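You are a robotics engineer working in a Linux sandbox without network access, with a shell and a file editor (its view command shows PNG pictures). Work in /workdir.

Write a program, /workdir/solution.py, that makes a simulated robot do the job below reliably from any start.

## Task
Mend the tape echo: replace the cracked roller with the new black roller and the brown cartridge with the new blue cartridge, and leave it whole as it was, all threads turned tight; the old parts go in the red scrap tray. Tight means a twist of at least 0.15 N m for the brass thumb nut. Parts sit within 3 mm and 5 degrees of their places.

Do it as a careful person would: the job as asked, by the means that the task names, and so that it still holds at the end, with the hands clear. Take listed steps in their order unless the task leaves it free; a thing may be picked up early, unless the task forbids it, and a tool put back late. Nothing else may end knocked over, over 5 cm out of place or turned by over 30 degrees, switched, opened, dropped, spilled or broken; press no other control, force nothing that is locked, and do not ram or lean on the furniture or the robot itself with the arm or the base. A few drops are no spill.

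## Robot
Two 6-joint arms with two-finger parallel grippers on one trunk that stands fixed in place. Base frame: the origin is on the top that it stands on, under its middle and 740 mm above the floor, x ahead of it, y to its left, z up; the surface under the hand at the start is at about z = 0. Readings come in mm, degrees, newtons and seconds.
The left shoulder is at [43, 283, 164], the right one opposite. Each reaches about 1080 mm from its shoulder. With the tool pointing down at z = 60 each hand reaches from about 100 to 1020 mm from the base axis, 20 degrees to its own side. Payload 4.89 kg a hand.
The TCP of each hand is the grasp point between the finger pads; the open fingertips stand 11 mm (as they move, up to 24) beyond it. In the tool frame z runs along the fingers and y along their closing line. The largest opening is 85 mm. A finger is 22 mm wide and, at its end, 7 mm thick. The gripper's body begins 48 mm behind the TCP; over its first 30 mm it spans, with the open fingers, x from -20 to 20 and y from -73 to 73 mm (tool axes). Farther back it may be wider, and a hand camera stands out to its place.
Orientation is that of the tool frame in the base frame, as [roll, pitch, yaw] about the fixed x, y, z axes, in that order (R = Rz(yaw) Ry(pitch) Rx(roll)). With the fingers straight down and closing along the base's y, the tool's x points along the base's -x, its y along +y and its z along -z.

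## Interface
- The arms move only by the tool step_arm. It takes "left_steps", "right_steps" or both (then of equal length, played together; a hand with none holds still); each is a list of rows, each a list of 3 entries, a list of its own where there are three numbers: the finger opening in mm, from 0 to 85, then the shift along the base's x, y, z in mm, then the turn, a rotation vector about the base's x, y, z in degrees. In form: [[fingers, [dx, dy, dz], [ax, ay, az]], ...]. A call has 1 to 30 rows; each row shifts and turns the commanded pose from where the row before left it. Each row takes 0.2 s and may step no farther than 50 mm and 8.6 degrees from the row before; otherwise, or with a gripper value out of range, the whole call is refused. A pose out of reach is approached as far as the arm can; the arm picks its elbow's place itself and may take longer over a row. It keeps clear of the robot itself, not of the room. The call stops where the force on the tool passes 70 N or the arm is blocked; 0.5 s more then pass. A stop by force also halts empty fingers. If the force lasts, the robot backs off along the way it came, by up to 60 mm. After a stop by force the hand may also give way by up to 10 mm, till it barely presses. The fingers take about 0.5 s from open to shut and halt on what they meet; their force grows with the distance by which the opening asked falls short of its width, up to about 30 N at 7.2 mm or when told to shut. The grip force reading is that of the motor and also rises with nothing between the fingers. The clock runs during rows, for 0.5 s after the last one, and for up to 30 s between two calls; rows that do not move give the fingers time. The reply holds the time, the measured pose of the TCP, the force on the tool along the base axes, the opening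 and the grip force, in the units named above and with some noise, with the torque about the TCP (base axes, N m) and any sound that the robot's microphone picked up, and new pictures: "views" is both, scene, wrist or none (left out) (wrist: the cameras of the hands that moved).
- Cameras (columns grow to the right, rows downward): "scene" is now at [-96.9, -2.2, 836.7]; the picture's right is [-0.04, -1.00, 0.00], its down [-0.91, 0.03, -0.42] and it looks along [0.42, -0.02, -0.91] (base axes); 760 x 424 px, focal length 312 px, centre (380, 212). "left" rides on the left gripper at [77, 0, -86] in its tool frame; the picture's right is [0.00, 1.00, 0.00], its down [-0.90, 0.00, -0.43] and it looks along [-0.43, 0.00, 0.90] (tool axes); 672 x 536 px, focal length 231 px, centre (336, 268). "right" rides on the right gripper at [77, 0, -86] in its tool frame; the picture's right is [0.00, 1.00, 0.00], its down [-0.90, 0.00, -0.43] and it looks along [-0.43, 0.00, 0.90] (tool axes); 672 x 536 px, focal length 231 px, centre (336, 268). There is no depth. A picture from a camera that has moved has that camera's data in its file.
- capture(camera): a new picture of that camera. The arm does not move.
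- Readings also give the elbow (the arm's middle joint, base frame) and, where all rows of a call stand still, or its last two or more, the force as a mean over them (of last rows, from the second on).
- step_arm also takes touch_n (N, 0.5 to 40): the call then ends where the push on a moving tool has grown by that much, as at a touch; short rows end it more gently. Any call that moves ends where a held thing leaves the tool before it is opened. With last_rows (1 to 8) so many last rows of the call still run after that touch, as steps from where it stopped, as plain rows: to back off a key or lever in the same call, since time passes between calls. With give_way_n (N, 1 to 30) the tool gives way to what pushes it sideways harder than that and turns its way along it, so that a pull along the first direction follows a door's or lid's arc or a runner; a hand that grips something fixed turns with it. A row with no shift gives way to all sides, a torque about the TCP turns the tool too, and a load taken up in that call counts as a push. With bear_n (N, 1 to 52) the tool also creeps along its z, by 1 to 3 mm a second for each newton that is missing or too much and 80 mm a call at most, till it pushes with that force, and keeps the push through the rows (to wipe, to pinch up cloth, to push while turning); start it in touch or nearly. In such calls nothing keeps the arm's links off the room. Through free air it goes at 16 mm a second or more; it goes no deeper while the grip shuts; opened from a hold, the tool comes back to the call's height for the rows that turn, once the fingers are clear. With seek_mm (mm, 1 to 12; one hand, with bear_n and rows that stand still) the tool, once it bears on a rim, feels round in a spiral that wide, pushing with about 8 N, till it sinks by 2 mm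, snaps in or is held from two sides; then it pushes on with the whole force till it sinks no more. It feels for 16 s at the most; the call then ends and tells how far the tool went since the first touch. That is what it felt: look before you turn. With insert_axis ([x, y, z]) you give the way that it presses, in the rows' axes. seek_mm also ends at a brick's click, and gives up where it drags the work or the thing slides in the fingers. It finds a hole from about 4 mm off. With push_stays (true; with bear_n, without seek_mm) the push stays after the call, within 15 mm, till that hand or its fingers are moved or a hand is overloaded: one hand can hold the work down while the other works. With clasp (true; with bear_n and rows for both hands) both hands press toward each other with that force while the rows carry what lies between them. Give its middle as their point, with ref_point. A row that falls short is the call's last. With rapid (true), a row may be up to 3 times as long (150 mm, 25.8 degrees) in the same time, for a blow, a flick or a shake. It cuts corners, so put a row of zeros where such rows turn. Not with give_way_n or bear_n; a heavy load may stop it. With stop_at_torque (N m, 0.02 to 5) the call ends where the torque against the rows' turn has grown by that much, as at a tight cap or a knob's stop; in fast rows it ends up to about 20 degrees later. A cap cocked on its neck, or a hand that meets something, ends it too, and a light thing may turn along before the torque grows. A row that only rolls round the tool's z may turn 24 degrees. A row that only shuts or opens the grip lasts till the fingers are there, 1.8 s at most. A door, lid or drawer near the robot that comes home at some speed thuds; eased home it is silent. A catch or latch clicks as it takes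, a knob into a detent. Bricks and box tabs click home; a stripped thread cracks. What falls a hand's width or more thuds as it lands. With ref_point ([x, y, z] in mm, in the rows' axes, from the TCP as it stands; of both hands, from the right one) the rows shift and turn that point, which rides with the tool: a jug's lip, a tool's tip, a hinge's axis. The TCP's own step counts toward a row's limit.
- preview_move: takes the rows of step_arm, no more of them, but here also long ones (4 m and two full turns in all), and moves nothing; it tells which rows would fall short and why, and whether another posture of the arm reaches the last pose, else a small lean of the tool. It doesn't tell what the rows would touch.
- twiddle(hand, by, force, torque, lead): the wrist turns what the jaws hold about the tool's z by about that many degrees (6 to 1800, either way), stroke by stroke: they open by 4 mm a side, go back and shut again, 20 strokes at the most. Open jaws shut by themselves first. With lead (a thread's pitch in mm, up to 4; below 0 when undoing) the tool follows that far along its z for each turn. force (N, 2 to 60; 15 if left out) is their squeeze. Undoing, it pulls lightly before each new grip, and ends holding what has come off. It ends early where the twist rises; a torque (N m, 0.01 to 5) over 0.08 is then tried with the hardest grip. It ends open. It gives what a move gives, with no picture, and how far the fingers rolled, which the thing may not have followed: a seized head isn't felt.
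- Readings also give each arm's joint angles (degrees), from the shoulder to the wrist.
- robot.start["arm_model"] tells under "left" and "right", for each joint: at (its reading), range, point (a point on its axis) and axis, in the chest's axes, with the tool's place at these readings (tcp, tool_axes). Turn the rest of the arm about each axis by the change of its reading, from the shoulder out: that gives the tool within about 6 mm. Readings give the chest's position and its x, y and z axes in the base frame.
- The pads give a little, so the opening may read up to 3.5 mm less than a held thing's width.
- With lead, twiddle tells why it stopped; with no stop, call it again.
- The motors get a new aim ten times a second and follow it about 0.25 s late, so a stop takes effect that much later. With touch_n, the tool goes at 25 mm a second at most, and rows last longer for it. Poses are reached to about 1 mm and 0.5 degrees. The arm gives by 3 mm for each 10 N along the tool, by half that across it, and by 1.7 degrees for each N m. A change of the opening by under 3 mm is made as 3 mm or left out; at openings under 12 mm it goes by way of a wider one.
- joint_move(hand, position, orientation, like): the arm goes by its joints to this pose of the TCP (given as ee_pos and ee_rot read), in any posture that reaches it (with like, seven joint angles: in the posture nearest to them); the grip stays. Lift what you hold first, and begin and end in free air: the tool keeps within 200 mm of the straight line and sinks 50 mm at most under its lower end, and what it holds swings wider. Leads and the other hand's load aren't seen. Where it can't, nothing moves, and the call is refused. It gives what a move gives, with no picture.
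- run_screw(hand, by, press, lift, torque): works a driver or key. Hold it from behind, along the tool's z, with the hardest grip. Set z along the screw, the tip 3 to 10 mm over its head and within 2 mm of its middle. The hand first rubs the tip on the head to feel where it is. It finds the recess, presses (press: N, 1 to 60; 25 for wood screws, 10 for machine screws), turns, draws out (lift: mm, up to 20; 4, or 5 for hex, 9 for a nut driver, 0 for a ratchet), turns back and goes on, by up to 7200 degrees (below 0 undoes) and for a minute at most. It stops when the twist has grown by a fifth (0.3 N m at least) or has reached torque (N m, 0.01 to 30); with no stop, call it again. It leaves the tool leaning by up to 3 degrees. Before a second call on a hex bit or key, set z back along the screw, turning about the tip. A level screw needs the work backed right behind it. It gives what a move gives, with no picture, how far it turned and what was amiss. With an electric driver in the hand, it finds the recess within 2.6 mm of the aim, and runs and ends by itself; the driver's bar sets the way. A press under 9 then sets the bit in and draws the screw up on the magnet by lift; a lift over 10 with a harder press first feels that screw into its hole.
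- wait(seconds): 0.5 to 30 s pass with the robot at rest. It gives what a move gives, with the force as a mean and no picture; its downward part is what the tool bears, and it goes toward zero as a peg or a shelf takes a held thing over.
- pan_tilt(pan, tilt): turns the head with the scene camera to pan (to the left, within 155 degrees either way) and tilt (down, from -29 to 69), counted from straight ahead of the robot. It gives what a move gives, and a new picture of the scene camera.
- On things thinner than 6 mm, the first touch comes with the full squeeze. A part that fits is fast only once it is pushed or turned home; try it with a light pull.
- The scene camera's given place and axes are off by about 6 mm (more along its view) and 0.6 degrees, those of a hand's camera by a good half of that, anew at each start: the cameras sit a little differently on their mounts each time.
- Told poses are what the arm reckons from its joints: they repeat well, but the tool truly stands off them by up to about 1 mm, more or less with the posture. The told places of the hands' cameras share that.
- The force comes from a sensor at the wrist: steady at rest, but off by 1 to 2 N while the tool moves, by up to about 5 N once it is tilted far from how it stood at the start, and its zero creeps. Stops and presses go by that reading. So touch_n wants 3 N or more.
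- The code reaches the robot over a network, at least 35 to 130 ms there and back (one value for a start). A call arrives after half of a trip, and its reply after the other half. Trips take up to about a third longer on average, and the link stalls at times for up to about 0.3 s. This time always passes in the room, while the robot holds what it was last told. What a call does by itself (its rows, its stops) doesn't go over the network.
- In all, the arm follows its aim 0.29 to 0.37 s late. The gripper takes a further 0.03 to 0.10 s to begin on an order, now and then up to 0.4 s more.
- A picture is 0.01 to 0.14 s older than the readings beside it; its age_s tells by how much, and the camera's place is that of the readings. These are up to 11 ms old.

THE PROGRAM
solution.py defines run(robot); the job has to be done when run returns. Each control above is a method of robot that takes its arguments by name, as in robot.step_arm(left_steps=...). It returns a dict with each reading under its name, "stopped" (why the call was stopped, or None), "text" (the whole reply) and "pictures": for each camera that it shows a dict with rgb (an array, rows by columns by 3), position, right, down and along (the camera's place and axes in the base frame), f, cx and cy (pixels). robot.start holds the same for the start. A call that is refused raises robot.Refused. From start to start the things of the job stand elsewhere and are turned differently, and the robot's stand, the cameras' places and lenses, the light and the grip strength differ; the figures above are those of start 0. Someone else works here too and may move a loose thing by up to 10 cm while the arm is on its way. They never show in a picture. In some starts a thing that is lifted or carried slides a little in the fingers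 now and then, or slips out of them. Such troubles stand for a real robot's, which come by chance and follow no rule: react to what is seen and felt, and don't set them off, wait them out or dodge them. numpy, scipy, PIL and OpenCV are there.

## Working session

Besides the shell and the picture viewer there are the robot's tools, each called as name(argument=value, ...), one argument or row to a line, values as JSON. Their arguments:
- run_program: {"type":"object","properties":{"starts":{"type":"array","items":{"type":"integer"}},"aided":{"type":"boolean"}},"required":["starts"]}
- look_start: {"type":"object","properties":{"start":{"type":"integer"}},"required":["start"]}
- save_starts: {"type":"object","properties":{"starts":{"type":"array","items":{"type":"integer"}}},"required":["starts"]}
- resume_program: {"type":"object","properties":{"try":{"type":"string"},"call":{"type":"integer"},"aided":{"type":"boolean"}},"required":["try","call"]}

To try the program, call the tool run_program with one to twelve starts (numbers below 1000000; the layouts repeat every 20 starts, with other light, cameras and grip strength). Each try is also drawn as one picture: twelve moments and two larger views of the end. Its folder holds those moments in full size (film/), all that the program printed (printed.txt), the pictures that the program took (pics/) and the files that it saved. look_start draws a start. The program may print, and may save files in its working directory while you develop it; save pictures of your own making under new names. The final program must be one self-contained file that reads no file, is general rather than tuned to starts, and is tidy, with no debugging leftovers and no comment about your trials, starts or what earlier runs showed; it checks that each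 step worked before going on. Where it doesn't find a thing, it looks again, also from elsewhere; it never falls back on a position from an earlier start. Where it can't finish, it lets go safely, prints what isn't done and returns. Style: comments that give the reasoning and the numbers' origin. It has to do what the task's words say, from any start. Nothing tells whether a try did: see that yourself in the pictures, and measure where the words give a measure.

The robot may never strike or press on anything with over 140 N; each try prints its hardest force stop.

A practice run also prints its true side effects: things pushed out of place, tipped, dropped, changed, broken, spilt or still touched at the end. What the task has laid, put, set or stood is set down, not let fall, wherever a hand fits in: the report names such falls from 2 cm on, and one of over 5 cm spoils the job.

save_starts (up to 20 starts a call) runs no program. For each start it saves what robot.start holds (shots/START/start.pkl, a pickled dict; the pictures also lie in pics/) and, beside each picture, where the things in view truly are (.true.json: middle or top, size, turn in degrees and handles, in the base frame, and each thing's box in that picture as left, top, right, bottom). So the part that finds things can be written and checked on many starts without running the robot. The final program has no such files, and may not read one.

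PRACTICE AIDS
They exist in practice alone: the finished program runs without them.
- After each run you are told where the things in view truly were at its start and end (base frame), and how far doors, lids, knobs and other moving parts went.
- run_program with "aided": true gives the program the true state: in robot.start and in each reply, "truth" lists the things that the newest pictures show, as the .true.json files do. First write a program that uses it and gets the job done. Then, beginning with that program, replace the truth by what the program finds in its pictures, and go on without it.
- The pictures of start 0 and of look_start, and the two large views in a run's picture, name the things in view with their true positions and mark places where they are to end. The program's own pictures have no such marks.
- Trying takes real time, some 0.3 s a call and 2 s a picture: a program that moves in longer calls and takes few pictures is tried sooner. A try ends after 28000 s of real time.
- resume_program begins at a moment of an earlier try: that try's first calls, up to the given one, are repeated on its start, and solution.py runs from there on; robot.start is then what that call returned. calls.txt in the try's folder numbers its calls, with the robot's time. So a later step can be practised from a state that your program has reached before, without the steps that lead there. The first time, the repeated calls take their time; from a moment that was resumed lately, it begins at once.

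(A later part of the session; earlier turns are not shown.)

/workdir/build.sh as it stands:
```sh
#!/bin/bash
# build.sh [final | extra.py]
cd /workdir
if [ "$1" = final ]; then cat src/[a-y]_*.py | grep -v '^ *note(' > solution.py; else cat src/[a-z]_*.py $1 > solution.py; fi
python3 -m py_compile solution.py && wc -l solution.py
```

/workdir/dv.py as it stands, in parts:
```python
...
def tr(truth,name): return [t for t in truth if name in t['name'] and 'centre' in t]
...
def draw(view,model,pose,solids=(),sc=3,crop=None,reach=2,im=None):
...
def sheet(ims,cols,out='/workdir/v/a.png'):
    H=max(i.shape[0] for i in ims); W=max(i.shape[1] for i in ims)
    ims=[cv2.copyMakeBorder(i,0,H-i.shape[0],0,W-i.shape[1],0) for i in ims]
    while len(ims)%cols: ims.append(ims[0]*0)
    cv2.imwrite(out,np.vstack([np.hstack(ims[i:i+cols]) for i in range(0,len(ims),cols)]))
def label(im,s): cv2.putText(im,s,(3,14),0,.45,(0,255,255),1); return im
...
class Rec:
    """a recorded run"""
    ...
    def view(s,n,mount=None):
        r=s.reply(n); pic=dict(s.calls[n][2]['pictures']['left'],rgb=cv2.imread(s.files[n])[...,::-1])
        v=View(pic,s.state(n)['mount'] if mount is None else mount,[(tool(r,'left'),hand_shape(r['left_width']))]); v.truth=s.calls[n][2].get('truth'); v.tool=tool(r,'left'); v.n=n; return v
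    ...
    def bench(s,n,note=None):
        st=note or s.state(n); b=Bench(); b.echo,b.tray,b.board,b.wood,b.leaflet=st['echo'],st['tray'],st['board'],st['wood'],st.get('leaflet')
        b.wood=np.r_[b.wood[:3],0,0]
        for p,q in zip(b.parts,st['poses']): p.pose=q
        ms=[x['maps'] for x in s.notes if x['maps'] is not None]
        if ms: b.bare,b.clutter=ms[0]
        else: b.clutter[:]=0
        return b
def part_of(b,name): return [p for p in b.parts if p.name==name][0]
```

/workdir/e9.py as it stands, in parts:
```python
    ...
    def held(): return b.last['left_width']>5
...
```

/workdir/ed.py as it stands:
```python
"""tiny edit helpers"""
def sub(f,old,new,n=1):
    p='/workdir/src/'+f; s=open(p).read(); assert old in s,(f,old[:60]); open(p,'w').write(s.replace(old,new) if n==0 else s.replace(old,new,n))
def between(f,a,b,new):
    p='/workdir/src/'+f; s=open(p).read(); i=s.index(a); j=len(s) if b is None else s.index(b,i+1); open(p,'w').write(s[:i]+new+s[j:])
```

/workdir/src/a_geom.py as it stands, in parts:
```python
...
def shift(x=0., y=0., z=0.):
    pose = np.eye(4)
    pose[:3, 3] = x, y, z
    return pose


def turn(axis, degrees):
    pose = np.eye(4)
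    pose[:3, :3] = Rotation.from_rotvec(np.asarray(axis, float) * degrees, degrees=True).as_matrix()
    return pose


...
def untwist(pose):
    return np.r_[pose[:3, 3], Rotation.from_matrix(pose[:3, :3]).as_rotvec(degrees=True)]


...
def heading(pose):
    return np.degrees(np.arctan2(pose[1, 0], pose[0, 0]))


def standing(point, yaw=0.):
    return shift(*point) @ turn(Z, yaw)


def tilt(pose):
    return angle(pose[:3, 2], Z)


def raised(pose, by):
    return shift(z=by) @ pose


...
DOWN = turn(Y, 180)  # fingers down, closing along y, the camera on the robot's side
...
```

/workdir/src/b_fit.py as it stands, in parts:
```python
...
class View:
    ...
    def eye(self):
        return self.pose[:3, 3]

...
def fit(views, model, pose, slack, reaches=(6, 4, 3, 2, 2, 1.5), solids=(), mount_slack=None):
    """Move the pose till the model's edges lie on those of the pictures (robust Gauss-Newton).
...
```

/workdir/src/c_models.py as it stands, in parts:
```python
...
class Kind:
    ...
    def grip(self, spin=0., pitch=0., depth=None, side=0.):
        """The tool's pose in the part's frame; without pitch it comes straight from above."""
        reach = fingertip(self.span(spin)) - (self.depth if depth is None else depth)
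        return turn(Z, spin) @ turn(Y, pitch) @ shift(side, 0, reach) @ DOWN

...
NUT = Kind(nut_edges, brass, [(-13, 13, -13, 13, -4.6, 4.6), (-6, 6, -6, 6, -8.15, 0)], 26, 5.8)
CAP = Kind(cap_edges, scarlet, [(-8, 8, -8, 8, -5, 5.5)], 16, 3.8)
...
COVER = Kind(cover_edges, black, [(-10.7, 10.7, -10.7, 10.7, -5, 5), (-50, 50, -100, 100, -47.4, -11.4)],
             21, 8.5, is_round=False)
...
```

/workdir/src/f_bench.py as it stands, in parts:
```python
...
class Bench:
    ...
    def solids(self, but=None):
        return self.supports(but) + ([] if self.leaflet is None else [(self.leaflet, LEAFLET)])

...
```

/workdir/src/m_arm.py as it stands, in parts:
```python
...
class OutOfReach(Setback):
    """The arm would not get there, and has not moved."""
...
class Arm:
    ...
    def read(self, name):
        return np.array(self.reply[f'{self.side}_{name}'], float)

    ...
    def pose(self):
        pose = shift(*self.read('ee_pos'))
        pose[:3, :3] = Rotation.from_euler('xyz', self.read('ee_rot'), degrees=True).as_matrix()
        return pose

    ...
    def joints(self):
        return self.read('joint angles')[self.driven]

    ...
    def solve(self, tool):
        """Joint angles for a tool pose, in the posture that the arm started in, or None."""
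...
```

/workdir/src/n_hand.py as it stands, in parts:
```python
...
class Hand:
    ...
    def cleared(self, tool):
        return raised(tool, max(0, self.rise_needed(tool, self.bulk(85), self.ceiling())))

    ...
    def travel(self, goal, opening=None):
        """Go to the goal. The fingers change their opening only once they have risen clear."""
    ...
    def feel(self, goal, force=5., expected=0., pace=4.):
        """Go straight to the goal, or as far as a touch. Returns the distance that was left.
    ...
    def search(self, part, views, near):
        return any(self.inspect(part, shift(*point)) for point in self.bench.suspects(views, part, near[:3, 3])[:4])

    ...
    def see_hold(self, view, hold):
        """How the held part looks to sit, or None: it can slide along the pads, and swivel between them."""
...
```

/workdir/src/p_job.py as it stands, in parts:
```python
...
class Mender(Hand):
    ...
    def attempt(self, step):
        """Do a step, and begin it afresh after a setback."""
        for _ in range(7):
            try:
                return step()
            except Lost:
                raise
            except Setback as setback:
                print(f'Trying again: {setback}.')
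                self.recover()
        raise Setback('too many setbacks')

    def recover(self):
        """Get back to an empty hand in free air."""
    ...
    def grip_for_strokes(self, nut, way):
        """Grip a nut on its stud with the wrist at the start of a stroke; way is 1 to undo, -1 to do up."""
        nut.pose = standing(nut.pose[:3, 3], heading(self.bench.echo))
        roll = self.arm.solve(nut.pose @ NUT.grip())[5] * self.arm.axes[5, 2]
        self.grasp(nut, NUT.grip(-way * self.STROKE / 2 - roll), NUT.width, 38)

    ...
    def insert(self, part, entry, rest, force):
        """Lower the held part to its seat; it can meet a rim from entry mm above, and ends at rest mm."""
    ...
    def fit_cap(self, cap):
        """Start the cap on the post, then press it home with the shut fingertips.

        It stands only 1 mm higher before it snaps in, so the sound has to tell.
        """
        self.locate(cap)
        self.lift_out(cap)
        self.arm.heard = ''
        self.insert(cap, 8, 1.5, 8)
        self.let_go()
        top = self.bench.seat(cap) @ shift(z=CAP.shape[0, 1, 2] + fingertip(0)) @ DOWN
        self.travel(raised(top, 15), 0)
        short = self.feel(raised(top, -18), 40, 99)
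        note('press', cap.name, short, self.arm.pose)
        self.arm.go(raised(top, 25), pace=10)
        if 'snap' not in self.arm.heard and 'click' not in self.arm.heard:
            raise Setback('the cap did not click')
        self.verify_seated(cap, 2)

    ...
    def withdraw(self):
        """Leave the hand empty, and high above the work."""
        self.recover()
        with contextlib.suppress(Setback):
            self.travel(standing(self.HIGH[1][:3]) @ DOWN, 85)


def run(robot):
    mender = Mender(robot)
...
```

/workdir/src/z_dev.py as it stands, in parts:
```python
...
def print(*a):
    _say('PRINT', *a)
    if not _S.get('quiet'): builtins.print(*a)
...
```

```bash
cd /workdir; cat > /tmp/e.py <<'E'
import sys; sys.path.insert(0,'/workdir')
from ed import *
between('n_hand.py',"    def see_hold(self","        pose, found = max(results",'''    def see_hold(self, view, hold):
        """How the held part looks to sit, or None.

        It can slide along the pads and swivel between them; the cover can also spin on its round knob.
        """
        kind, tool, results = self.held.kind, self.arm.pose, []
        slack = [1.5, 0.5, 3, 0.5, 8, 3 if kind is COVER else 0.3]
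        moves = [np.eye(4), shift(z=3), turn(Y, -12), turn(Y, 12)]
        for move in moves + [turn(Z, spin) for spin in (-3, 3, -6, 6, -10, 10) if kind is COVER]:
            guess = tool @ shift(*hold[:3, 3]) @ move @ shift(*-hold[:3, 3]) @ hold
            results.append(fit([view], kind.edges, guess, slack, (4, 3, 2, 2, 1.5, 1.5)))
''')
E
python3 /tmp/e.py; cat > /tmp/t3.py <<'E'
exec(open('/workdir/dv.py').read())
def note(tag,name,score,pose,*m): print(tag,name,'%.2f'%score,pose[:3,3],'tilt %.1f yaw %.1f'%(tilt(pose),heading(pose)),*m)
for run,n in (('031_start116',460),('031_start110',403),('031_start117',458)):
    R=Rec(run); N=[x for x in R.notes if x['n']==n and x['tag']=='hold'][0]; v=R.view(n); b=R.bench(n,N)
    h=Hand.__new__(Hand); h.bench=b; h.held=b.cover; h.hold=N['hold']
    class A: pose=v.tool
    h.arm=A; h.see_hold(v,h.hold); print(tr(v.truth,'cover'))
E
python3 /tmp/t3.py; grep -h "hold " runs/028_*/log.txt runs/031_*/log.txt | grep -v cover | sed -e 's/  */ /g' | python3 -c "
import sys,re
import numpy as np
for l in sys.stdin:
    a=re.findall(r'\[([^\]]*)\]',l); d=np.array(a[-1].split(),float); q=float(re.search(r' (\d\.\d\d) \[',l).group(1))
    if abs(d[:3]).max()>1.3 or abs(d[3:]).max()>3 or q<.6: print(l.strip()[:170])
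"
```

```text
hold cover 0.87 [212.46  45.26 156.3 ] tilt 0.3 yaw 7.2 [ 0.22 -0.06 -0.1   0.06  0.18  4.58]
[{'name': 'cream head cover', 'centre': [212.0, 46.0, 136.0], 'size': [200.0, 100.0, 54.0], 'yaw': -83.0, 'tilt': 0, 'foot_top_z': [109.0, 164.0]}]
hold cover 0.88 [204.55 -73.07 155.89] tilt 0.6 yaw 12.2 [ 0.32  0.15 -0.05 -0.26  0.23  4.5 ]
[{'name': 'cream head cover', 'centre': [205.0, -74.0, 136.0], 'size': [200.0, 100.0, 54.0], 'yaw': -78.0, 'tilt': 0, 'foot_top_z': [108.0, 163.0]}]
hold cover 0.85 [260.48  89.56 155.48] tilt 0.4 yaw 7.5 [ 0.05  0.72 -0.53 -0.13 -0.23  1.94]
[{'name': 'cream head cover', 'centre': [260.0, 89.0, 136.0], 'size': [200.0, 100.0, 54.0], 'yaw': -82.0, 'tilt': 0, 'foot_top_z': [108.0, 163.0]}]
* 187 hold red cap 0.88 [264.8 -20.9 101. ] tilt 7.8 yaw -6.0 | err [-1.1 0.1 -0.5] t0 y-96.0 [ 0.72 -0.12 -0.84 -0.02 7.84 0. ]
* 215 hold cracked roller 0.79 [265.7 -21.8 87.5] tilt 2.0 yaw -21.2 | err [ 0.7 0.2 -2.5] t1 y-96.0 [ 1.18 -0.42 -1.31 0. -2.01 0. ]
* 249 hold new roller 0.93 [378.3 260. 13.1] tilt 3.2 yaw -6.2 | err [-0.7 -0. -1.9] t0 y-101.0 [ 0.68 -0.11 -1.24 0.01 3.19 -0. ]
* 273 hold new roller 0.98 [266.6 -21.2 121.7] tilt 1.7 yaw -5.9 | err [ 0.6 -0.2 -2.3] t0 y-115.0 [ 1.91 -0.24 -1.99 0.03 1.66 -0. ]
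* 298 hold red cap 0.80 [409.2 3.8 3.9] tilt 5.7 yaw -6.7 | err [ 0.3 -0.2 -1.6] t0 y-90.0 [ 0.91 -0.49 -0.9 0.04 5.74 0. ]
* 331 hold brown cartridge 0.91 [289.9 46.1 88.9] tilt 0.9 yaw -6.2 | err [-0.1 0.1 -1.1] t0 y-96.0 [ 1.37 -0.03 -1.22 -0.02 -0.93 0.13]
* 192 hold red cap 0.81 [ 271.6 -101.7 100.2] tilt 4.9 yaw -12.3 | err [ 1.7 0.3 -1.3] t0 y-102.0 [ 0.62 0.32 -0.73 -0.03 4.93 -0. ]
* 254 hold new roller 0.88 [335.9 161.8 13.2] tilt 3.2 yaw -12.2 | err [ 0.9 -0.2 -1.8] t0 y32.0 [ 0.68 0.05 -1.17 -0.04 3.2 -0. ]
* 258 hold new roller 0.97 [ 272.4 -101.4 121.3] tilt 1.5 yaw -12.2 | err [ 1.4 -0.4 -1.7] t0 y32.0 [ 0.89 0.43 -1.78 -0.09 1.48 0. ]
* 283 hold red cap 0.87 [ 384.7 -188. 4.1] tilt 7.9 yaw -12.6 | err [ 1.7 -0. -1.4] t0 y-90.0 [ 0.46 0.39 -0.74 0.03 7.86 -0. ]
* 287 hold red cap 0.79 [ 271.2 -100.8 119.8] tilt 3.0 yaw -12.6 | err [ 1.2 0.2 -1.7] t0 y-90.0 [ 0.41 0.43 -1.77 0. 2.95 0. ]
* 189 hold red cap 0.84 [258.9 -8. 101.1] tilt 8.9 yaw -9.8 | err [ 1.9 0. -0.4] t0 y-100.0 [ 0.6 0.1 -0.25 0.04 8.85 -0. ]
* 297 hold new roller 0.99 [259.1 -8.6 121.4] tilt 1.5 yaw -9.5 | err [ 2.1 -0.6 -2.6] t0 y-4.0 [ 1.75 -0.38 -2.11 -0.01 1.5 0. ]
* 324 hold red cap 0.82 [415.5 -20.6 5.1] tilt 8.1 yaw -9.6 | err [ 0.6 0.3 -0.4] t0 y-90.0 [ 0. 0.05 0.22 0.03 8.11 -0. ]
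* 357 hold brown cartridge 0.93 [288. 57.7 88.6] tilt 1.2 yaw -9.8 | err [ 2. -0.3 -1.4] t0 y-100.0 [ 1.41 -0.06 -1.52 0.01 -1.14 0.01]
* 478 hold left thumb nut 0.90 [296.8 110.2 148.4] tilt 0.5 yaw -9.8 | err [ 1.8 -0.8 -1.2] t0 y-69.0 [ 0.94 -0.22 -1.33 -0.09 -0.45 -0. ]
* 199 hold red cap 0.81 [296.3 -6.6 100.9] tilt 8.8 yaw -2.6 | err [ 1.4 0.4 -0.6] t0 y-93.0 [ 0.64 0.48 -0.44 0.02 8.81 -0. ]
* 265 hold new roller 0.98 [296.9 -7.1 121.3] tilt 1.9 yaw -2.8 | err [ 1.9 -0.1 -2.7] t0 y96.0 [ 1.46 0.08 -1.61 -0.04 1.9 0. ]
* 290 hold red cap 0.84 [432.7 -4.2 4.1] tilt 6.9 yaw -2.6 | err [ 0.8 0.8 -1.4] t0 y-90.0 [ 0.55 0.3 -0.69 0.02 6.92 -0. ]
* 323 hold brown cartridge 0.90 [317.1 61.8 88.5] tilt 0.7 yaw -2.8 | err [ 1.1 -0.2 -1.5] t0 y-93.0 [ 1.43 0.27 -1.65 0.01 -0.79 -0.04]
* 228 hold cracked roller 0.82 [255.7 -97. 87.7] tilt 1.3 yaw -12.8 | err [ 1.7 -0. -2.3] t0 y-87.0 [ 0.75 0.3 -1.4 0.07 -1.34 -0. ]
* 262 hold new roller 0.91 [409.9 124.7 12.7] tilt 2.4 yaw 2.2 | err [ 1.9 0.7 -2.3] t0 y-78.0 [ 1.03 0.56 -1.55 -0.06 2.42 -0. ]
* 266 hold new roller 0.97 [256.9 -97.3 120.8] tilt 1.6 yaw 2.3 | err [ 1.9 0.7 -2.2] t0 y-78.0 [ 1.48 -0.15 -1.91 -0. 1.68 -0. ]
* 291 hold red cap 0.85 [416.7 -43.8 4.4] tilt 7.6 yaw 2.1 | err [ 1.8 0.2 -1.1] t0 y-90.0 [ 0.36 0.26 -0.47 -0. 7.58 0. ]
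* 362 hold blue cartridge 0.79 [271.4 -26.8 108.9] tilt 0.4 yaw 2.2 | err [ 1.4 0.2 -1.1] t0 y92.0 [ 1.65 0.11 -1.1 -0. -0.44 0.04]
* 202 hold red cap 0.77 [225. -65.6 100.9] tilt 7.8 yaw 11.0 | err [ 0. 0.4 -0.6] t0 y-79.0 [ 0.33 0.06 -0.19 0.07 7.78 -0. ]
* 270 hold new roller 0.94 [331.1 164. 12.3] tilt 2.5 yaw 10.6 | err [ 0.1 1. -2.7] t0 y-176.0 [ 1.3 0.3 -2.08 -0.05 2.47 0. ]
* 274 hold new roller 0.96 [227.5 -64.1 120. ] tilt 1.0 yaw 10.6 | err [ 1.5 0.9 -3. ] t0 y-176.0 [ 2.26 0.52 -3.15 -0.11 1.02 0. ]
* 301 hold red cap 0.86 [359.4 4.5 4.4] tilt 6.9 yaw 10.8 | err [-0.5 0.5 -1.1] t0 y-91.0 [ 0.1 0.63 -0.42 -0.01 6.87 0. ]
* 305 hold red cap 0.70 [224.8 -64.8 120.7] tilt 9.0 yaw 10.8 | err [-0.2 0.2 -0.8] t0 y-91.0 [ 0.16 0.35 -0.41 0.08 -8.99 -0.02]
* 398 hold blue cartridge 0.90 [320.9 346.6 10.8] tilt 168.1 yaw -35.3 | err [-0.1 -0.4 0.8] t180 y55.0 [ 0.64 0.44 -0.97 -11.92 0.47 -0.07]
* 420 hold blue cartridge 0.90 [495.8 517.2 12.8] tilt 171.8 yaw -44.6 | err [-1.2 0.2 2.8] t180 y45.0 [-0.53 -0.02 -3.08 0.01 8.22 0.01]
* 457 hold blue cartridge 0.95 [491.6 519.8 34.7] tilt 89.9 yaw 41.1 | err [-0.4 -0.2 1.7] t90 y60.0 [-1.47 0.46 0.17 0.22 0.15 -0.18]
* 543 hold left thumb nut 0.90 [220.4 59.5 148.3] tilt 0.9 yaw 10.9 | err [ 0.5 0.5 -1.3] t0 y-102.0 [ 1.86 0.73 -1.72 -0.05 -1.03 0. ]
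* 190 hold red cap 0.92 [ 241. -106.2 101.9] tilt 7.4 yaw -7.8 | err [0.1 0.8 0.4] t0 y-98.0 [ 0.05 0.38 0.08 0.01 7.39 -0. ]
* 252 hold new roller 0.36 [442.7 103.9 11.7] tilt 29.5 yaw 89.8 | err [-0.3 0.9 -0.3] t32 y172.0 [ 0.56 0.74 -0.21 0.02 4.25 0. ]
* 303 hold red cap 0.86 [216.9 140.1 3.9] tilt 4.9 yaw -7.7 | err [ 0.9 0.1 -1.6] t0 y-90.0 [ 1.01 0.13 -1.11 -0.01 4.93 0. ]
* 307 hold red cap 0.87 [ 241.9 -106.4 120.5] tilt 5.8 yaw -7.7 | err [ 1.9 0.6 -2. ] t0 y-90.0 [ 0.9 0.33 -1.8 -0.01 5.74 -0. ]
* 195 hold red cap 0.81 [ 192.1 -113.9 100.5] tilt 6.0 yaw -6.6 | err [ 1.1 1.1 -1. ] t0 y-97.0 [ 0.47 0.74 -0.49 -0.06 5.98 -0. ]
* 223 hold cracked roller 0.81 [ 192. -113.7 88.1] tilt 0.8 yaw -21.6 | err [ 1. 0.3 -1.9] t0 y-96.0 [ 0.92 0.86 -1.68 -0.03 -0.8 0. ]
* 257 hold new roller 0.74 [276.2 170.1 11.5] tilt 37.2 yaw -0.6 | err [ 1.2 0.1 -1.5] t41 y20.0 [-0.69 0.6 0.46 -0.02 7.56 -0. ]
* 283 hold new roller 1.00 [ 192.7 -113.2 122.3] tilt 1.9 yaw -6.6 | err [ 1.7 0.8 -1.7] t0 y16.0 [ 1.31 0.9 -1.33 -0.02 1.89 0. ]
* 309 hold red cap 0.26 [ 303.6 -203.5 4.8] tilt 3.1 yaw -6.8 | err [ 1.7 0.5 -0.7] t0 y-90.0 [ 0.07 0.24 -0.09 0. 3.06 0. ]
* 190 hold red cap 0.88 [ 273.3 -107.3 101.2] tilt 6.5 yaw -5.0 | err [-0.7 -0.3 -0.3] t0 y-95.0 [ 0.38 -0.13 -0.32 0. 6.54 0. ]
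* 256 hold new roller 0.99 [ 274.3 -107.8 121.5] tilt 2.0 yaw -4.7 | err [-0.7 -0.8 -1.5] t0 y-91.0 [ 1.21 -0.34 -1.37 0.04 1.96 -0. ]
* 283 hold red cap 0.80 [ 280.3 -277.2 4.7] tilt 6.6 yaw -4.6 | err [-0.6 -0.2 -0.8] t0 y-90.0 [ 0.43 -0.39 -0.21 -0.02 6.59 0. ]
* 287 hold red cap 0.82 [ 273.1 -107.8 121.5] tilt 6.9 yaw -4.6 | err [-0.8 -0.8 -1. ] t0 y-90.0 [ 0.41 -0.29 -0.54 -0.08 6.87 0. ]
* 354 hold blue cartridge 0.92 [297.5 -40.2 108.6] tilt 1.2 yaw -4.0 | err [ 0.5 -1.2 -1.4] t1 y-94.0 [ 1.31 -0.2 -1.22 -0.44 -0.77 0.37]
* 191 hold red cap 0.84 [ 192.6 -114. 102.8] tilt 7.0 yaw 8.1 | err [-1.3 0. 1.3] t0 y-82.0 [-0.5 0.07 0.79 -0. 6.97 0. ]
* 282 hold red cap 0.78 [320.3 -59.1 5. ] tilt 4.5 yaw 7.6 | err [ 0.4 0.9 -0.5] t0 y-90.0 [-0.02 -0.01 0.02 0.01 4.54 -0. ]
* 286 hold red cap 0.83 [ 192.5 -113.2 122.7] tilt 8.3 yaw 7.6 | err [-0.4 0.8 0.2] t0 y-90.0 [-1.02 0. 0.58 0.02 8.32 0. ]
* 315 hold brown cartridge 0.86 [201.2 -41.3 89.3] tilt 0.5 yaw 7.5 | err [ 0.2 0.7 -0.7] t0 y-82.0 [ 1.05 0.6 -1.32 0.07 -0.53 -0.05]
* 198 hold red cap 0.94 [196.6 1.9 100.8] tilt 7.7 yaw 12.3 | err [-0.3 -0.1 -0.7] t0 y-78.0 [ 0.65 -0.26 -0.7 -0.02 7.69 0. ]
* 260 hold new roller 0.95 [354.6 308.9 13.2] tilt 3.3 yaw 12.0 | err [-0.4 -0.1 -1.8] t0 y-170.0 [ 0.78 -0.25 -1.14 0.02 3.25 0. ]
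* 264 hold new roller 0.93 [197.2 1.2 120.8] tilt 1.9 yaw 12.1 | err [ 0.2 -0.8 -2.2] t0 y-170.0 [ 1.52 -0.26 -1.69 0.07 1.91 -0. ]
* 291 hold red cap 0.91 [328.3 51.3 5.2] tilt 7.4 yaw 12.3 | err [-0.6 -0.6 -0.3] t0 y-91.0 [-0.03 -0.05 0.29 -0.01 7.39 -0. ]
* 295 hold red cap 0.85 [195.9 1.1 122. ] tilt 9.4 yaw 12.3 | err [-1.1 -0.9 0.5] t0 y-91.0 [-0.04 -0.41 0.43 -0.06 9.37 0. ]
* 58 hold left thumb nut 0.92 [196. 124.5 122.8] tilt 0.5 yaw 159.3 | err [-1. -0.5 -1.8] t0 y-77.0 [ 1.01 0.71 -1.39 -0.05 -0.5 0. ]
* 195 hold red cap 0.87 [208.3 1.3 100.4] tilt 5.3 yaw 13.2 | err [ 0.3 0.3 -1.1] t0 y-77.0 [ 0.48 0.36 -0.36 -0.04 5.25 -0. ]
* 266 hold new roller 0.92 [215.1 282.5 12.8] tilt 1.4 yaw -0.0 | err [ 0.1 0.5 -2.2] t0 y73.0 [ 0.35 0.13 -1.38 -0.05 1.37 0. ]
* 293 hold new roller 0.99 [208.7 1.4 120.4] tilt 1.9 yaw 12.9 | err [ 0.7 0.4 -1.6] t0 y73.0 [ 1.01 -0.12 -1.86 -0. 2.13 -0. ]
* 318 hold red cap 0.91 [319.7 372.2 4.7] tilt 7.0 yaw 13.3 | err [-0.2 0.3 -0.8] t0 y-75.0 [ 0.34 0.42 -0.15 0. 6.98 -0. ]
* 413 hold blue cartridge 0.93 [209.9 73.9 107.5] tilt 1.2 yaw 13.6 | err [ 0.9 0.9 -2.5] t0 y103.0 [ 1.57 0.22 -1.97 -0.13 -1.33 0.14]
* 194 hold red cap 0.88 [212.5 -39.3 100.3] tilt 7.1 yaw 2.4 | err [ 0.5 0.7 -1.2] t0 y-87.0 [ 0.54 0.71 -0.42 -0.03 7.13 -0. ]
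* 271 hold new roller 0.73 [254.3 168.2 12.9] tilt 1.8 yaw -87.3 | err [ 0.3 0.2 -2.1] t0 y-36.0 [ 0.72 0.11 -1.41 -0.08 1.82 0. ]
* 275 hold new roller 0.99 [214.4 -39.1 121.3] tilt 1.1 yaw 2.7 | err [ 1.4 0.9 -2.7] t0 y54.0 [ 2.64 0.28 -2.23 -0.09 1.06 0. ]
* 302 hold red cap 0.44 [335.8 13. 4.4] tilt 10.8 yaw 2.9 | err [-0.3 1. -1.1] t0 y-90.0 [ -0.47 0.58 -0.43 -0.05 -10.82 -0. ]
* 455 hold blue cartridge 0.75 [225.5 32.6 103.3] tilt 0.4 yaw 3.0 | err [ 0.5 0.6 -0.7] t1 y93.0 [-0.02 0.52 -6.46 -0.08 0.07 0.26]
* 514 hold left thumb nut 0.85 [224.9 85.6 148. ] tilt 0.3 yaw 2.6 | err [ 0.9 0.6 -1.6] t1 y-21.0 [ 1.73 0.55 -1.29 -0.01 -0.44 -0. ]
* 58 hold left thumb nut 0.92 [284.1 69.8 123.3] tilt 0.5 yaw 161.4 | err [-0.9 0.8 -1.3] t0 y-95.0 [ 0.94 0.04 -1.34 -0.03 0.46 -0. ]
* 192 hold red cap 0.85 [256. -51. 100.7] tilt 9.0 yaw -5.3 | err [-0.9 0. -0.8] t0 y-95.0 [ 0.52 0.23 -0.6 -0.02 8.96 0. ]
* 254 hold new roller 0.91 [249.8 184.8 12.6] tilt 2.3 yaw -5.5 | err [-0.2 -0.2 -2.4] t0 y-90.0 [ 1.05 0.18 -1.63 -0.01 2.27 0. ]
* 258 hold new roller 0.99 [258.3 -51.3 120.8] tilt 1.7 yaw -5.5 | err [ 0.3 -0.3 -3.2] t0 y-90.0 [ 1.75 -0.15 -2.42 -0.01 1.42 0. ]
* 285 hold red cap 0.79 [ 361.5 -267.8 3.3] tilt 6.4 yaw -5.3 | err [ 0.6 0.2 -2.2] t0 y-90.0 [ 1.34 -0.12 -1.51 -0.02 6.36 0. ]
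* 289 hold red cap 0.84 [257.4 -50.9 120.1] tilt 1.3 yaw -5.3 | err [ 0.4 0.1 -1.4] t0 y-90.0 [ 1.22 0.3 -1.56 -0.02 1.29 0. ]
* 358 hold blue cartridge 0.85 [202. 284.2 16.2] tilt 2.2 yaw -55.9 | err [ 0. 0.2 -1.8] t0 y34.0 [ 0.67 0.19 -1.48 -0.1 -2.2 0.12]
* 444 hold left thumb nut 0.93 [284.8 70.5 148.2] tilt 0.2 yaw -5.4 | err [-0.2 0.5 -1.4] t0 y-165.0 [ 0.76 0.16 -1.39 -0.16 -0.19 0. ]
* 197 hold red cap 0.86 [196.5 7.2 100.7] tilt 7.9 yaw 2.4 | err [ 0.6 -0.8 -0.8] t0 y-88.0 [ 0.61 -0.22 -0.82 -0.02 7.86 0. ]
* 259 hold new roller 0.89 [194.4 258.5 12.7] tilt 1.0 yaw -44.7 | err [ 1.4 -1.5 -2.3] t0 y-3.0 [ 0.34 -0.2 -1.52 -0.01 1.03 0. ]
* 286 hold new roller 0.99 [197.4 7.2 120.6] tilt 1.5 yaw 2.3 | err [ 1.4 -0.8 -2.4] t0 y11.0 [ 1.26 -0.32 -2.27 0.07 1.49 -0. ]
* 311 hold red cap 0.79 [305.6 315.1 2.5] tilt 6.3 yaw 0.5 | err [ 2.6 0. -3. ] t0 y-90.0 [ 0.03 -0.31 -0.06 0.01 4.09 -0. ]
* 333 hold red cap 0.87 [303. 314.8 4.3] tilt 6.4 yaw 2.1 | err [ 1.1 -1.2 -1.2] t0 y-90.0 [ 0.33 -0.58 -0.47 0. 6.39 -0. ]
* 190 hold red cap 0.83 [247.7 49.4 100.9] tilt 8.1 yaw 5.5 | err [-0.2 0.4 -0.6] t0 y-84.0 [ 0.31 0.52 -0.15 -0.06 8.06 0. ]
* 280 hold new roller 0.98 [248.9 49.5 120.7] tilt 1.8 yaw 5.6 | err [ 0.9 0.5 -3.3] t0 y-143.0 [ 1.1 0.31 -2.5 -0.07 1.89 0. ]
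* 305 hold red cap 0.85 [528.7 358. 4.5] tilt 6.9 yaw 5.3 | err [-0.2 1. -1.1] t0 y-90.0 [ 0.56 0.53 -0.51 0.01 6.9 -0. ]
* 310 hold red cap 0.83 [248.4 50.7 119.4] tilt 2.2 yaw 5.3 | err [ 0.4 0.7 -2.1] t0 y-90.0 [ 0.9 0.67 -1.5 0. 2.18 0. ]
* 401 hold blue cartridge 0.86 [257.9 120.6 105.6] tilt 0.9 yaw 5.5 | err [ 0.9 0.6 -1.4] t0 y-85.0 [ 0.59 0.57 -3.66 0.19 -0.88 -0.06]
* 487 hold left thumb nut 0.93 [254.4 173.7 148. ] tilt 0.6 yaw 5.6 | err [ 0.5 0.7 -1.6] t0 y-82.0 [ 1.45 0.37 -1.39 -0.09 -0.48 0. ]
* 554 hold right thumb nut 0.83 [269.9 4.8 148.3] tilt 0.4 yaw 5.7 | err [ 0.9 0.8 -1.3] t0 y-151.0 [ 1.37 0.86 -1.36 -0.12 -0.44 0. ]
```

```bash
cd /workdir; cat > /tmp/t4.py <<'E'
exec(open('/workdir/dv.py').read())
ims=[]
for run,n in (('031_start104',301),('031_start104',305),('031_start113',302),('031_start106',309),('031_start111',295),('028_start1',287)):
    R=Rec(run); N=[x for x in R.notes if x['n']==n and x['tag']=='hold'][0]; v=R.view(n); P=v.tool@N['hold']
    ims.append(label(draw(v,cap_edges,P,sc=7,crop=380),run+' %d'%n))
sheet(ims,3)
E
python3 /tmp/t4.py
```

```text
(no output)
```

View /workdir/v/a.png

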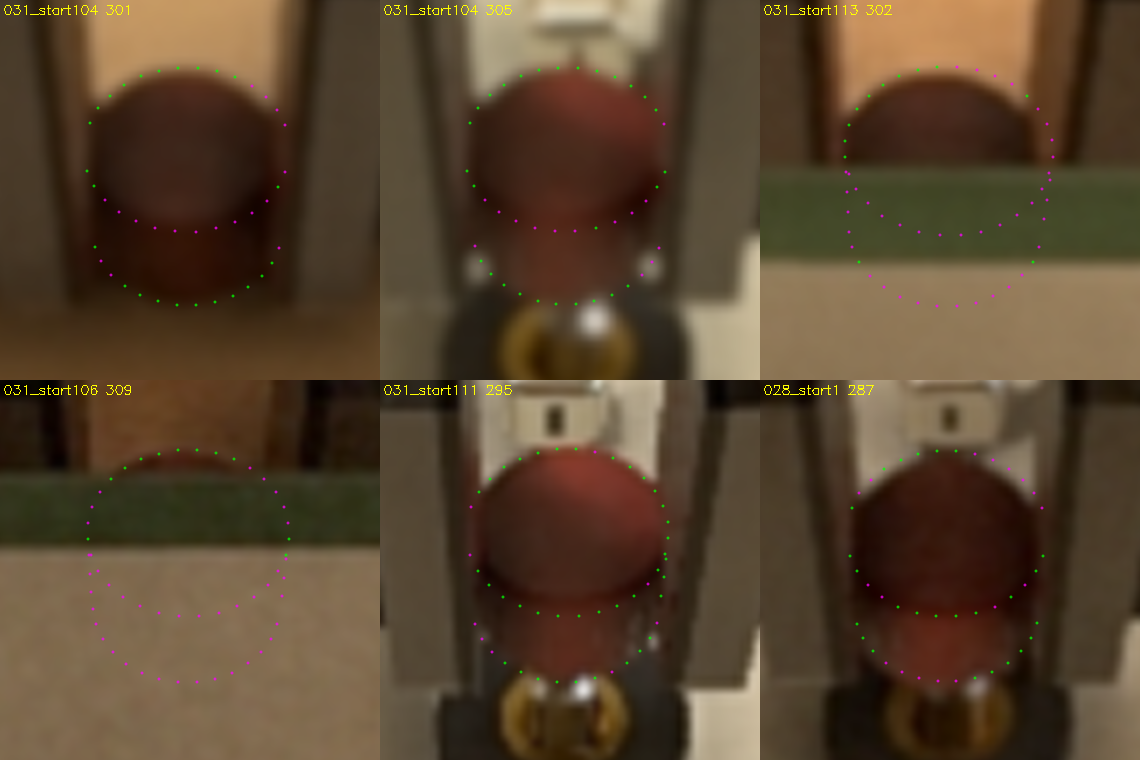

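```bash
cd /workdir; cat > /tmp/e.py <<'E'
import sys; sys.path.insert(0,'/workdir')
from ed import *
between('n_hand.py',"    def see_hold(self","        pose, found = max(results",'''    def see_hold(self, view, hold):
        """How the held part looks to sit, or None.

        It can slide along the pads and swivel between them, though the cap's blunt outline does not
        show a swivel. The cover can also spin on its round knob.
        """
        kind, tool, results = self.held.kind, self.arm.pose, []
        swivel = 0.5 if kind is CAP else 8
        slack = [1.5, 0.5, 3, 0.5, swivel, 3 if kind is COVER else 0.3]
        moves = [np.eye(4), shift(z=3), shift(z=7), turn(Y, -1.5 * swivel), turn(Y, 1.5 * swivel)]
        for move in moves + [turn(Z, spin) for spin in (-3, 3, -6, 6, -10, 10) if kind is COVER]:
            guess = tool @ shift(*hold[:3, 3]) @ move @ shift(*-hold[:3, 3]) @ hold
            results.append(fit([view], kind.edges, guess, slack, (4, 3, 2, 2, 1.5, 1.5), self.bench.solids(self.held)))
''')
E
python3 /tmp/e.py; cat > /tmp/t3.py <<'E'
exec(open('/workdir/dv.py').read())
from multiprocessing import Pool
def one(run):
    global note
    out=[]; R=Rec(run)
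    for N in [x for x in R.notes if x['tag']=='hold']:
        n=N['n']; v=R.view(n); b=R.bench(n,N); h=Hand.__new__(Hand); h.bench=b; h.held=part_of(b,N['name']); h.hold=N['hold']
        class A: pose=v.tool
        h.arm=A; got=[]
        note=lambda *a: got.append(a)
        h.see_hold(v,h.hold); _,name,q,pose,d=got[0]; out.append((run[9:],n,name,q,N['score'],d,untwist(inv(N['pose'])@pose)))
    return out
with Pool(2) as p: res=sum(p.map(one,sorted(os.path.basename(p) for p in glob.glob('runs/028_*')+glob.glob('runs/031_*'))),[])
for r in res:
    if r[2]!='red cap' and (abs(r[6][:3]).max()>.7 or abs(r[6][3:]).max()>2 or abs(r[3]-r[4])>.15): print(*r[:3],'%.2f %.2f'%r[3:5],*r[5:])
print([(r[0],round(r[3],2),*r[5][[0,2]].round(1).tolist()) for r in res if r[2]=='red cap'].__repr__().replace('np.float64','').replace(' ',''))
E
OMP_NUM_THREADS=1 python3 /tmp/t3.py
```

```text
0 331 brown cartridge 0.86 0.91 [ 0.22  0.03 -0.15  0.06  0.39  0.02] [-1.13  0.06  1.09  0.08  1.32 -0.12]
2 271 new roller 0.89 0.72 [-0.03 -0.39  0.59 -0.02  2.01 -0.  ] [-0.12  0.07  0.65 -0.   -0.37 -0.  ]
2 357 brown cartridge 0.90 0.93 [ 0.05 -0.09 -0.06  0.03 -0.04  0.06] [-1.33 -0.03  1.48  0.02  1.1   0.04]
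3 361 blue cartridge 0.74 0.79 [-0.01  0.01 -0.02 -0.04  0.7   0.02] [-0.96 -0.17  1.05 -0.03  0.77 -0.05]
105 252 new roller 0.83 0.36 [ 0.45  0.66 -0.15  0.    2.84  0.  ] [-0.11 -0.08  0.05 -0.01 -1.41 -0.  ]
110 253 new roller 0.99 0.92 [ 1.31  0.61 -1.79 -0.04  1.6   0.  ] [ 0.8  -0.   -0.83 -0.02 -0.68 -0.  ]
116 460 cover 0.87 0.62 [ 0.22 -0.06 -0.1   0.06  0.18  4.58] [ 0.81  0.14 -0.5   0.17  1.24  1.43]
[('0',(0.75),0.9,-1.3),('0',(0.72),2.0,-2.1),('0',(0.78),0.8,-0.7),('1',(0.78),0.5,-0.7),('1',(0.83),0.3,-0.8),('1',(0.79),0.4,-1.6),('2',(0.75),0.8,-0.7),('2',(0.67),-0.2,0.1),('2',(0.89),0.6,-0.7),('3',(0.76),1.0,-1.1),('3',(0.65),1.5,-1.7),('3',(0.87),0.5,-0.9),('9',(0.78),0.6,-0.9),('9',(0.67),0.3,-0.7),('9',(0.84),1.0,-1.2),('104',(0.71),0.6,-0.8),('104',(0.7),0.4,-0.9),('104',(0.72),-0.4,0.3),('105',(0.78),0.2,-0.2),('105',(0.77),1.5,-1.6),('105',(0.9),0.2,-1.1),('106',(0.77),0.3,-0.5),('106',(0.0),0.0,0.0),('106',(0.84),0.1,-0.6),('107',(0.74),0.4,-0.5),('107',(0.62),0.3,-0.3),('107',(0.82),0.3,-0.6),('110',(0.7),-0.3,0.3),('110',(0.76),0.1,-0.2),('110',(0.76),-0.7,-0.1),('111',(0.84),0.6,-0.9),('111',(0.71),-0.0,0.1),('111',(0.83),0.3,-0.2),('112',(0.78),0.5,-0.6),('112',(0.74),0.5,-0.6),('112',(0.86),0.6,-0.8),('113',(0.73),0.6,-0.7),('113',(0.0),0.0,0.0),('113',(0.84),0.6,-1.5),('114',(0.79),1.0,-1.4),('114',(0.67),1.4,-1.8),('114',(0.83),0.5,-0.6),('116',(0.75),0.6,-1.1),('116',(0.72),0.2,-0.3),('116',(0.75),0.3,-0.6),('116',(0.84),0.5,-0.7),('117',(0.72),0.5,-0.6),('117',(0.74),0.7,-0.8),('117',(0.83),0.8,-1.4)]
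```

```bash
cd /workdir; cat > /tmp/e.py <<'E'
import sys; sys.path.insert(0,'/workdir')
from ed import *
sub('p_job.py',"""                print(f'Trying again: {setback}.')
                self.recover()
""","""                print(f'Trying again: {setback}.')
            with contextlib.suppress(Setback):
                self.recover()
""")
sub('p_job.py',"""        self.recover()
        with contextlib.suppress(Setback):
            self.travel(standing(self.HIGH[1][:3]) @ DOWN, 85)
""","""        with contextlib.suppress(Setback):
            self.recover()
        with contextlib.suppress(Setback):
            self.travel(self.cleared(standing(self.HIGH[1][:3]) @ DOWN), 85)
""")
sub('p_job.py',"""        roll = self.arm.solve(nut.pose @ NUT.grip())[5] * self.arm.axes[5, 2]
""","""        joints = self.arm.solve(nut.pose @ NUT.grip())
        if joints is None:
            raise OutOfReach(f'the arm cannot get at the {nut.name}')
        roll = joints[5] * self.arm.axes[5, 2]
""")
sub('p_job.py',"""        short = self.feel(raised(top, -18), 40, 99)
        note('press', cap.name, short, self.arm.pose)
""","""        self.feel(raised(top, -18), 40, np.inf)
        note('press', cap.name, 0, self.arm.pose)
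""")
E
python3 /tmp/e.py; ./build.sh; awk 'length>120{print FILENAME": "FNR": "length}' src/[a-y]*.py
```

```text
1846 solution.py
src/f_bench.py: 237: 121
```

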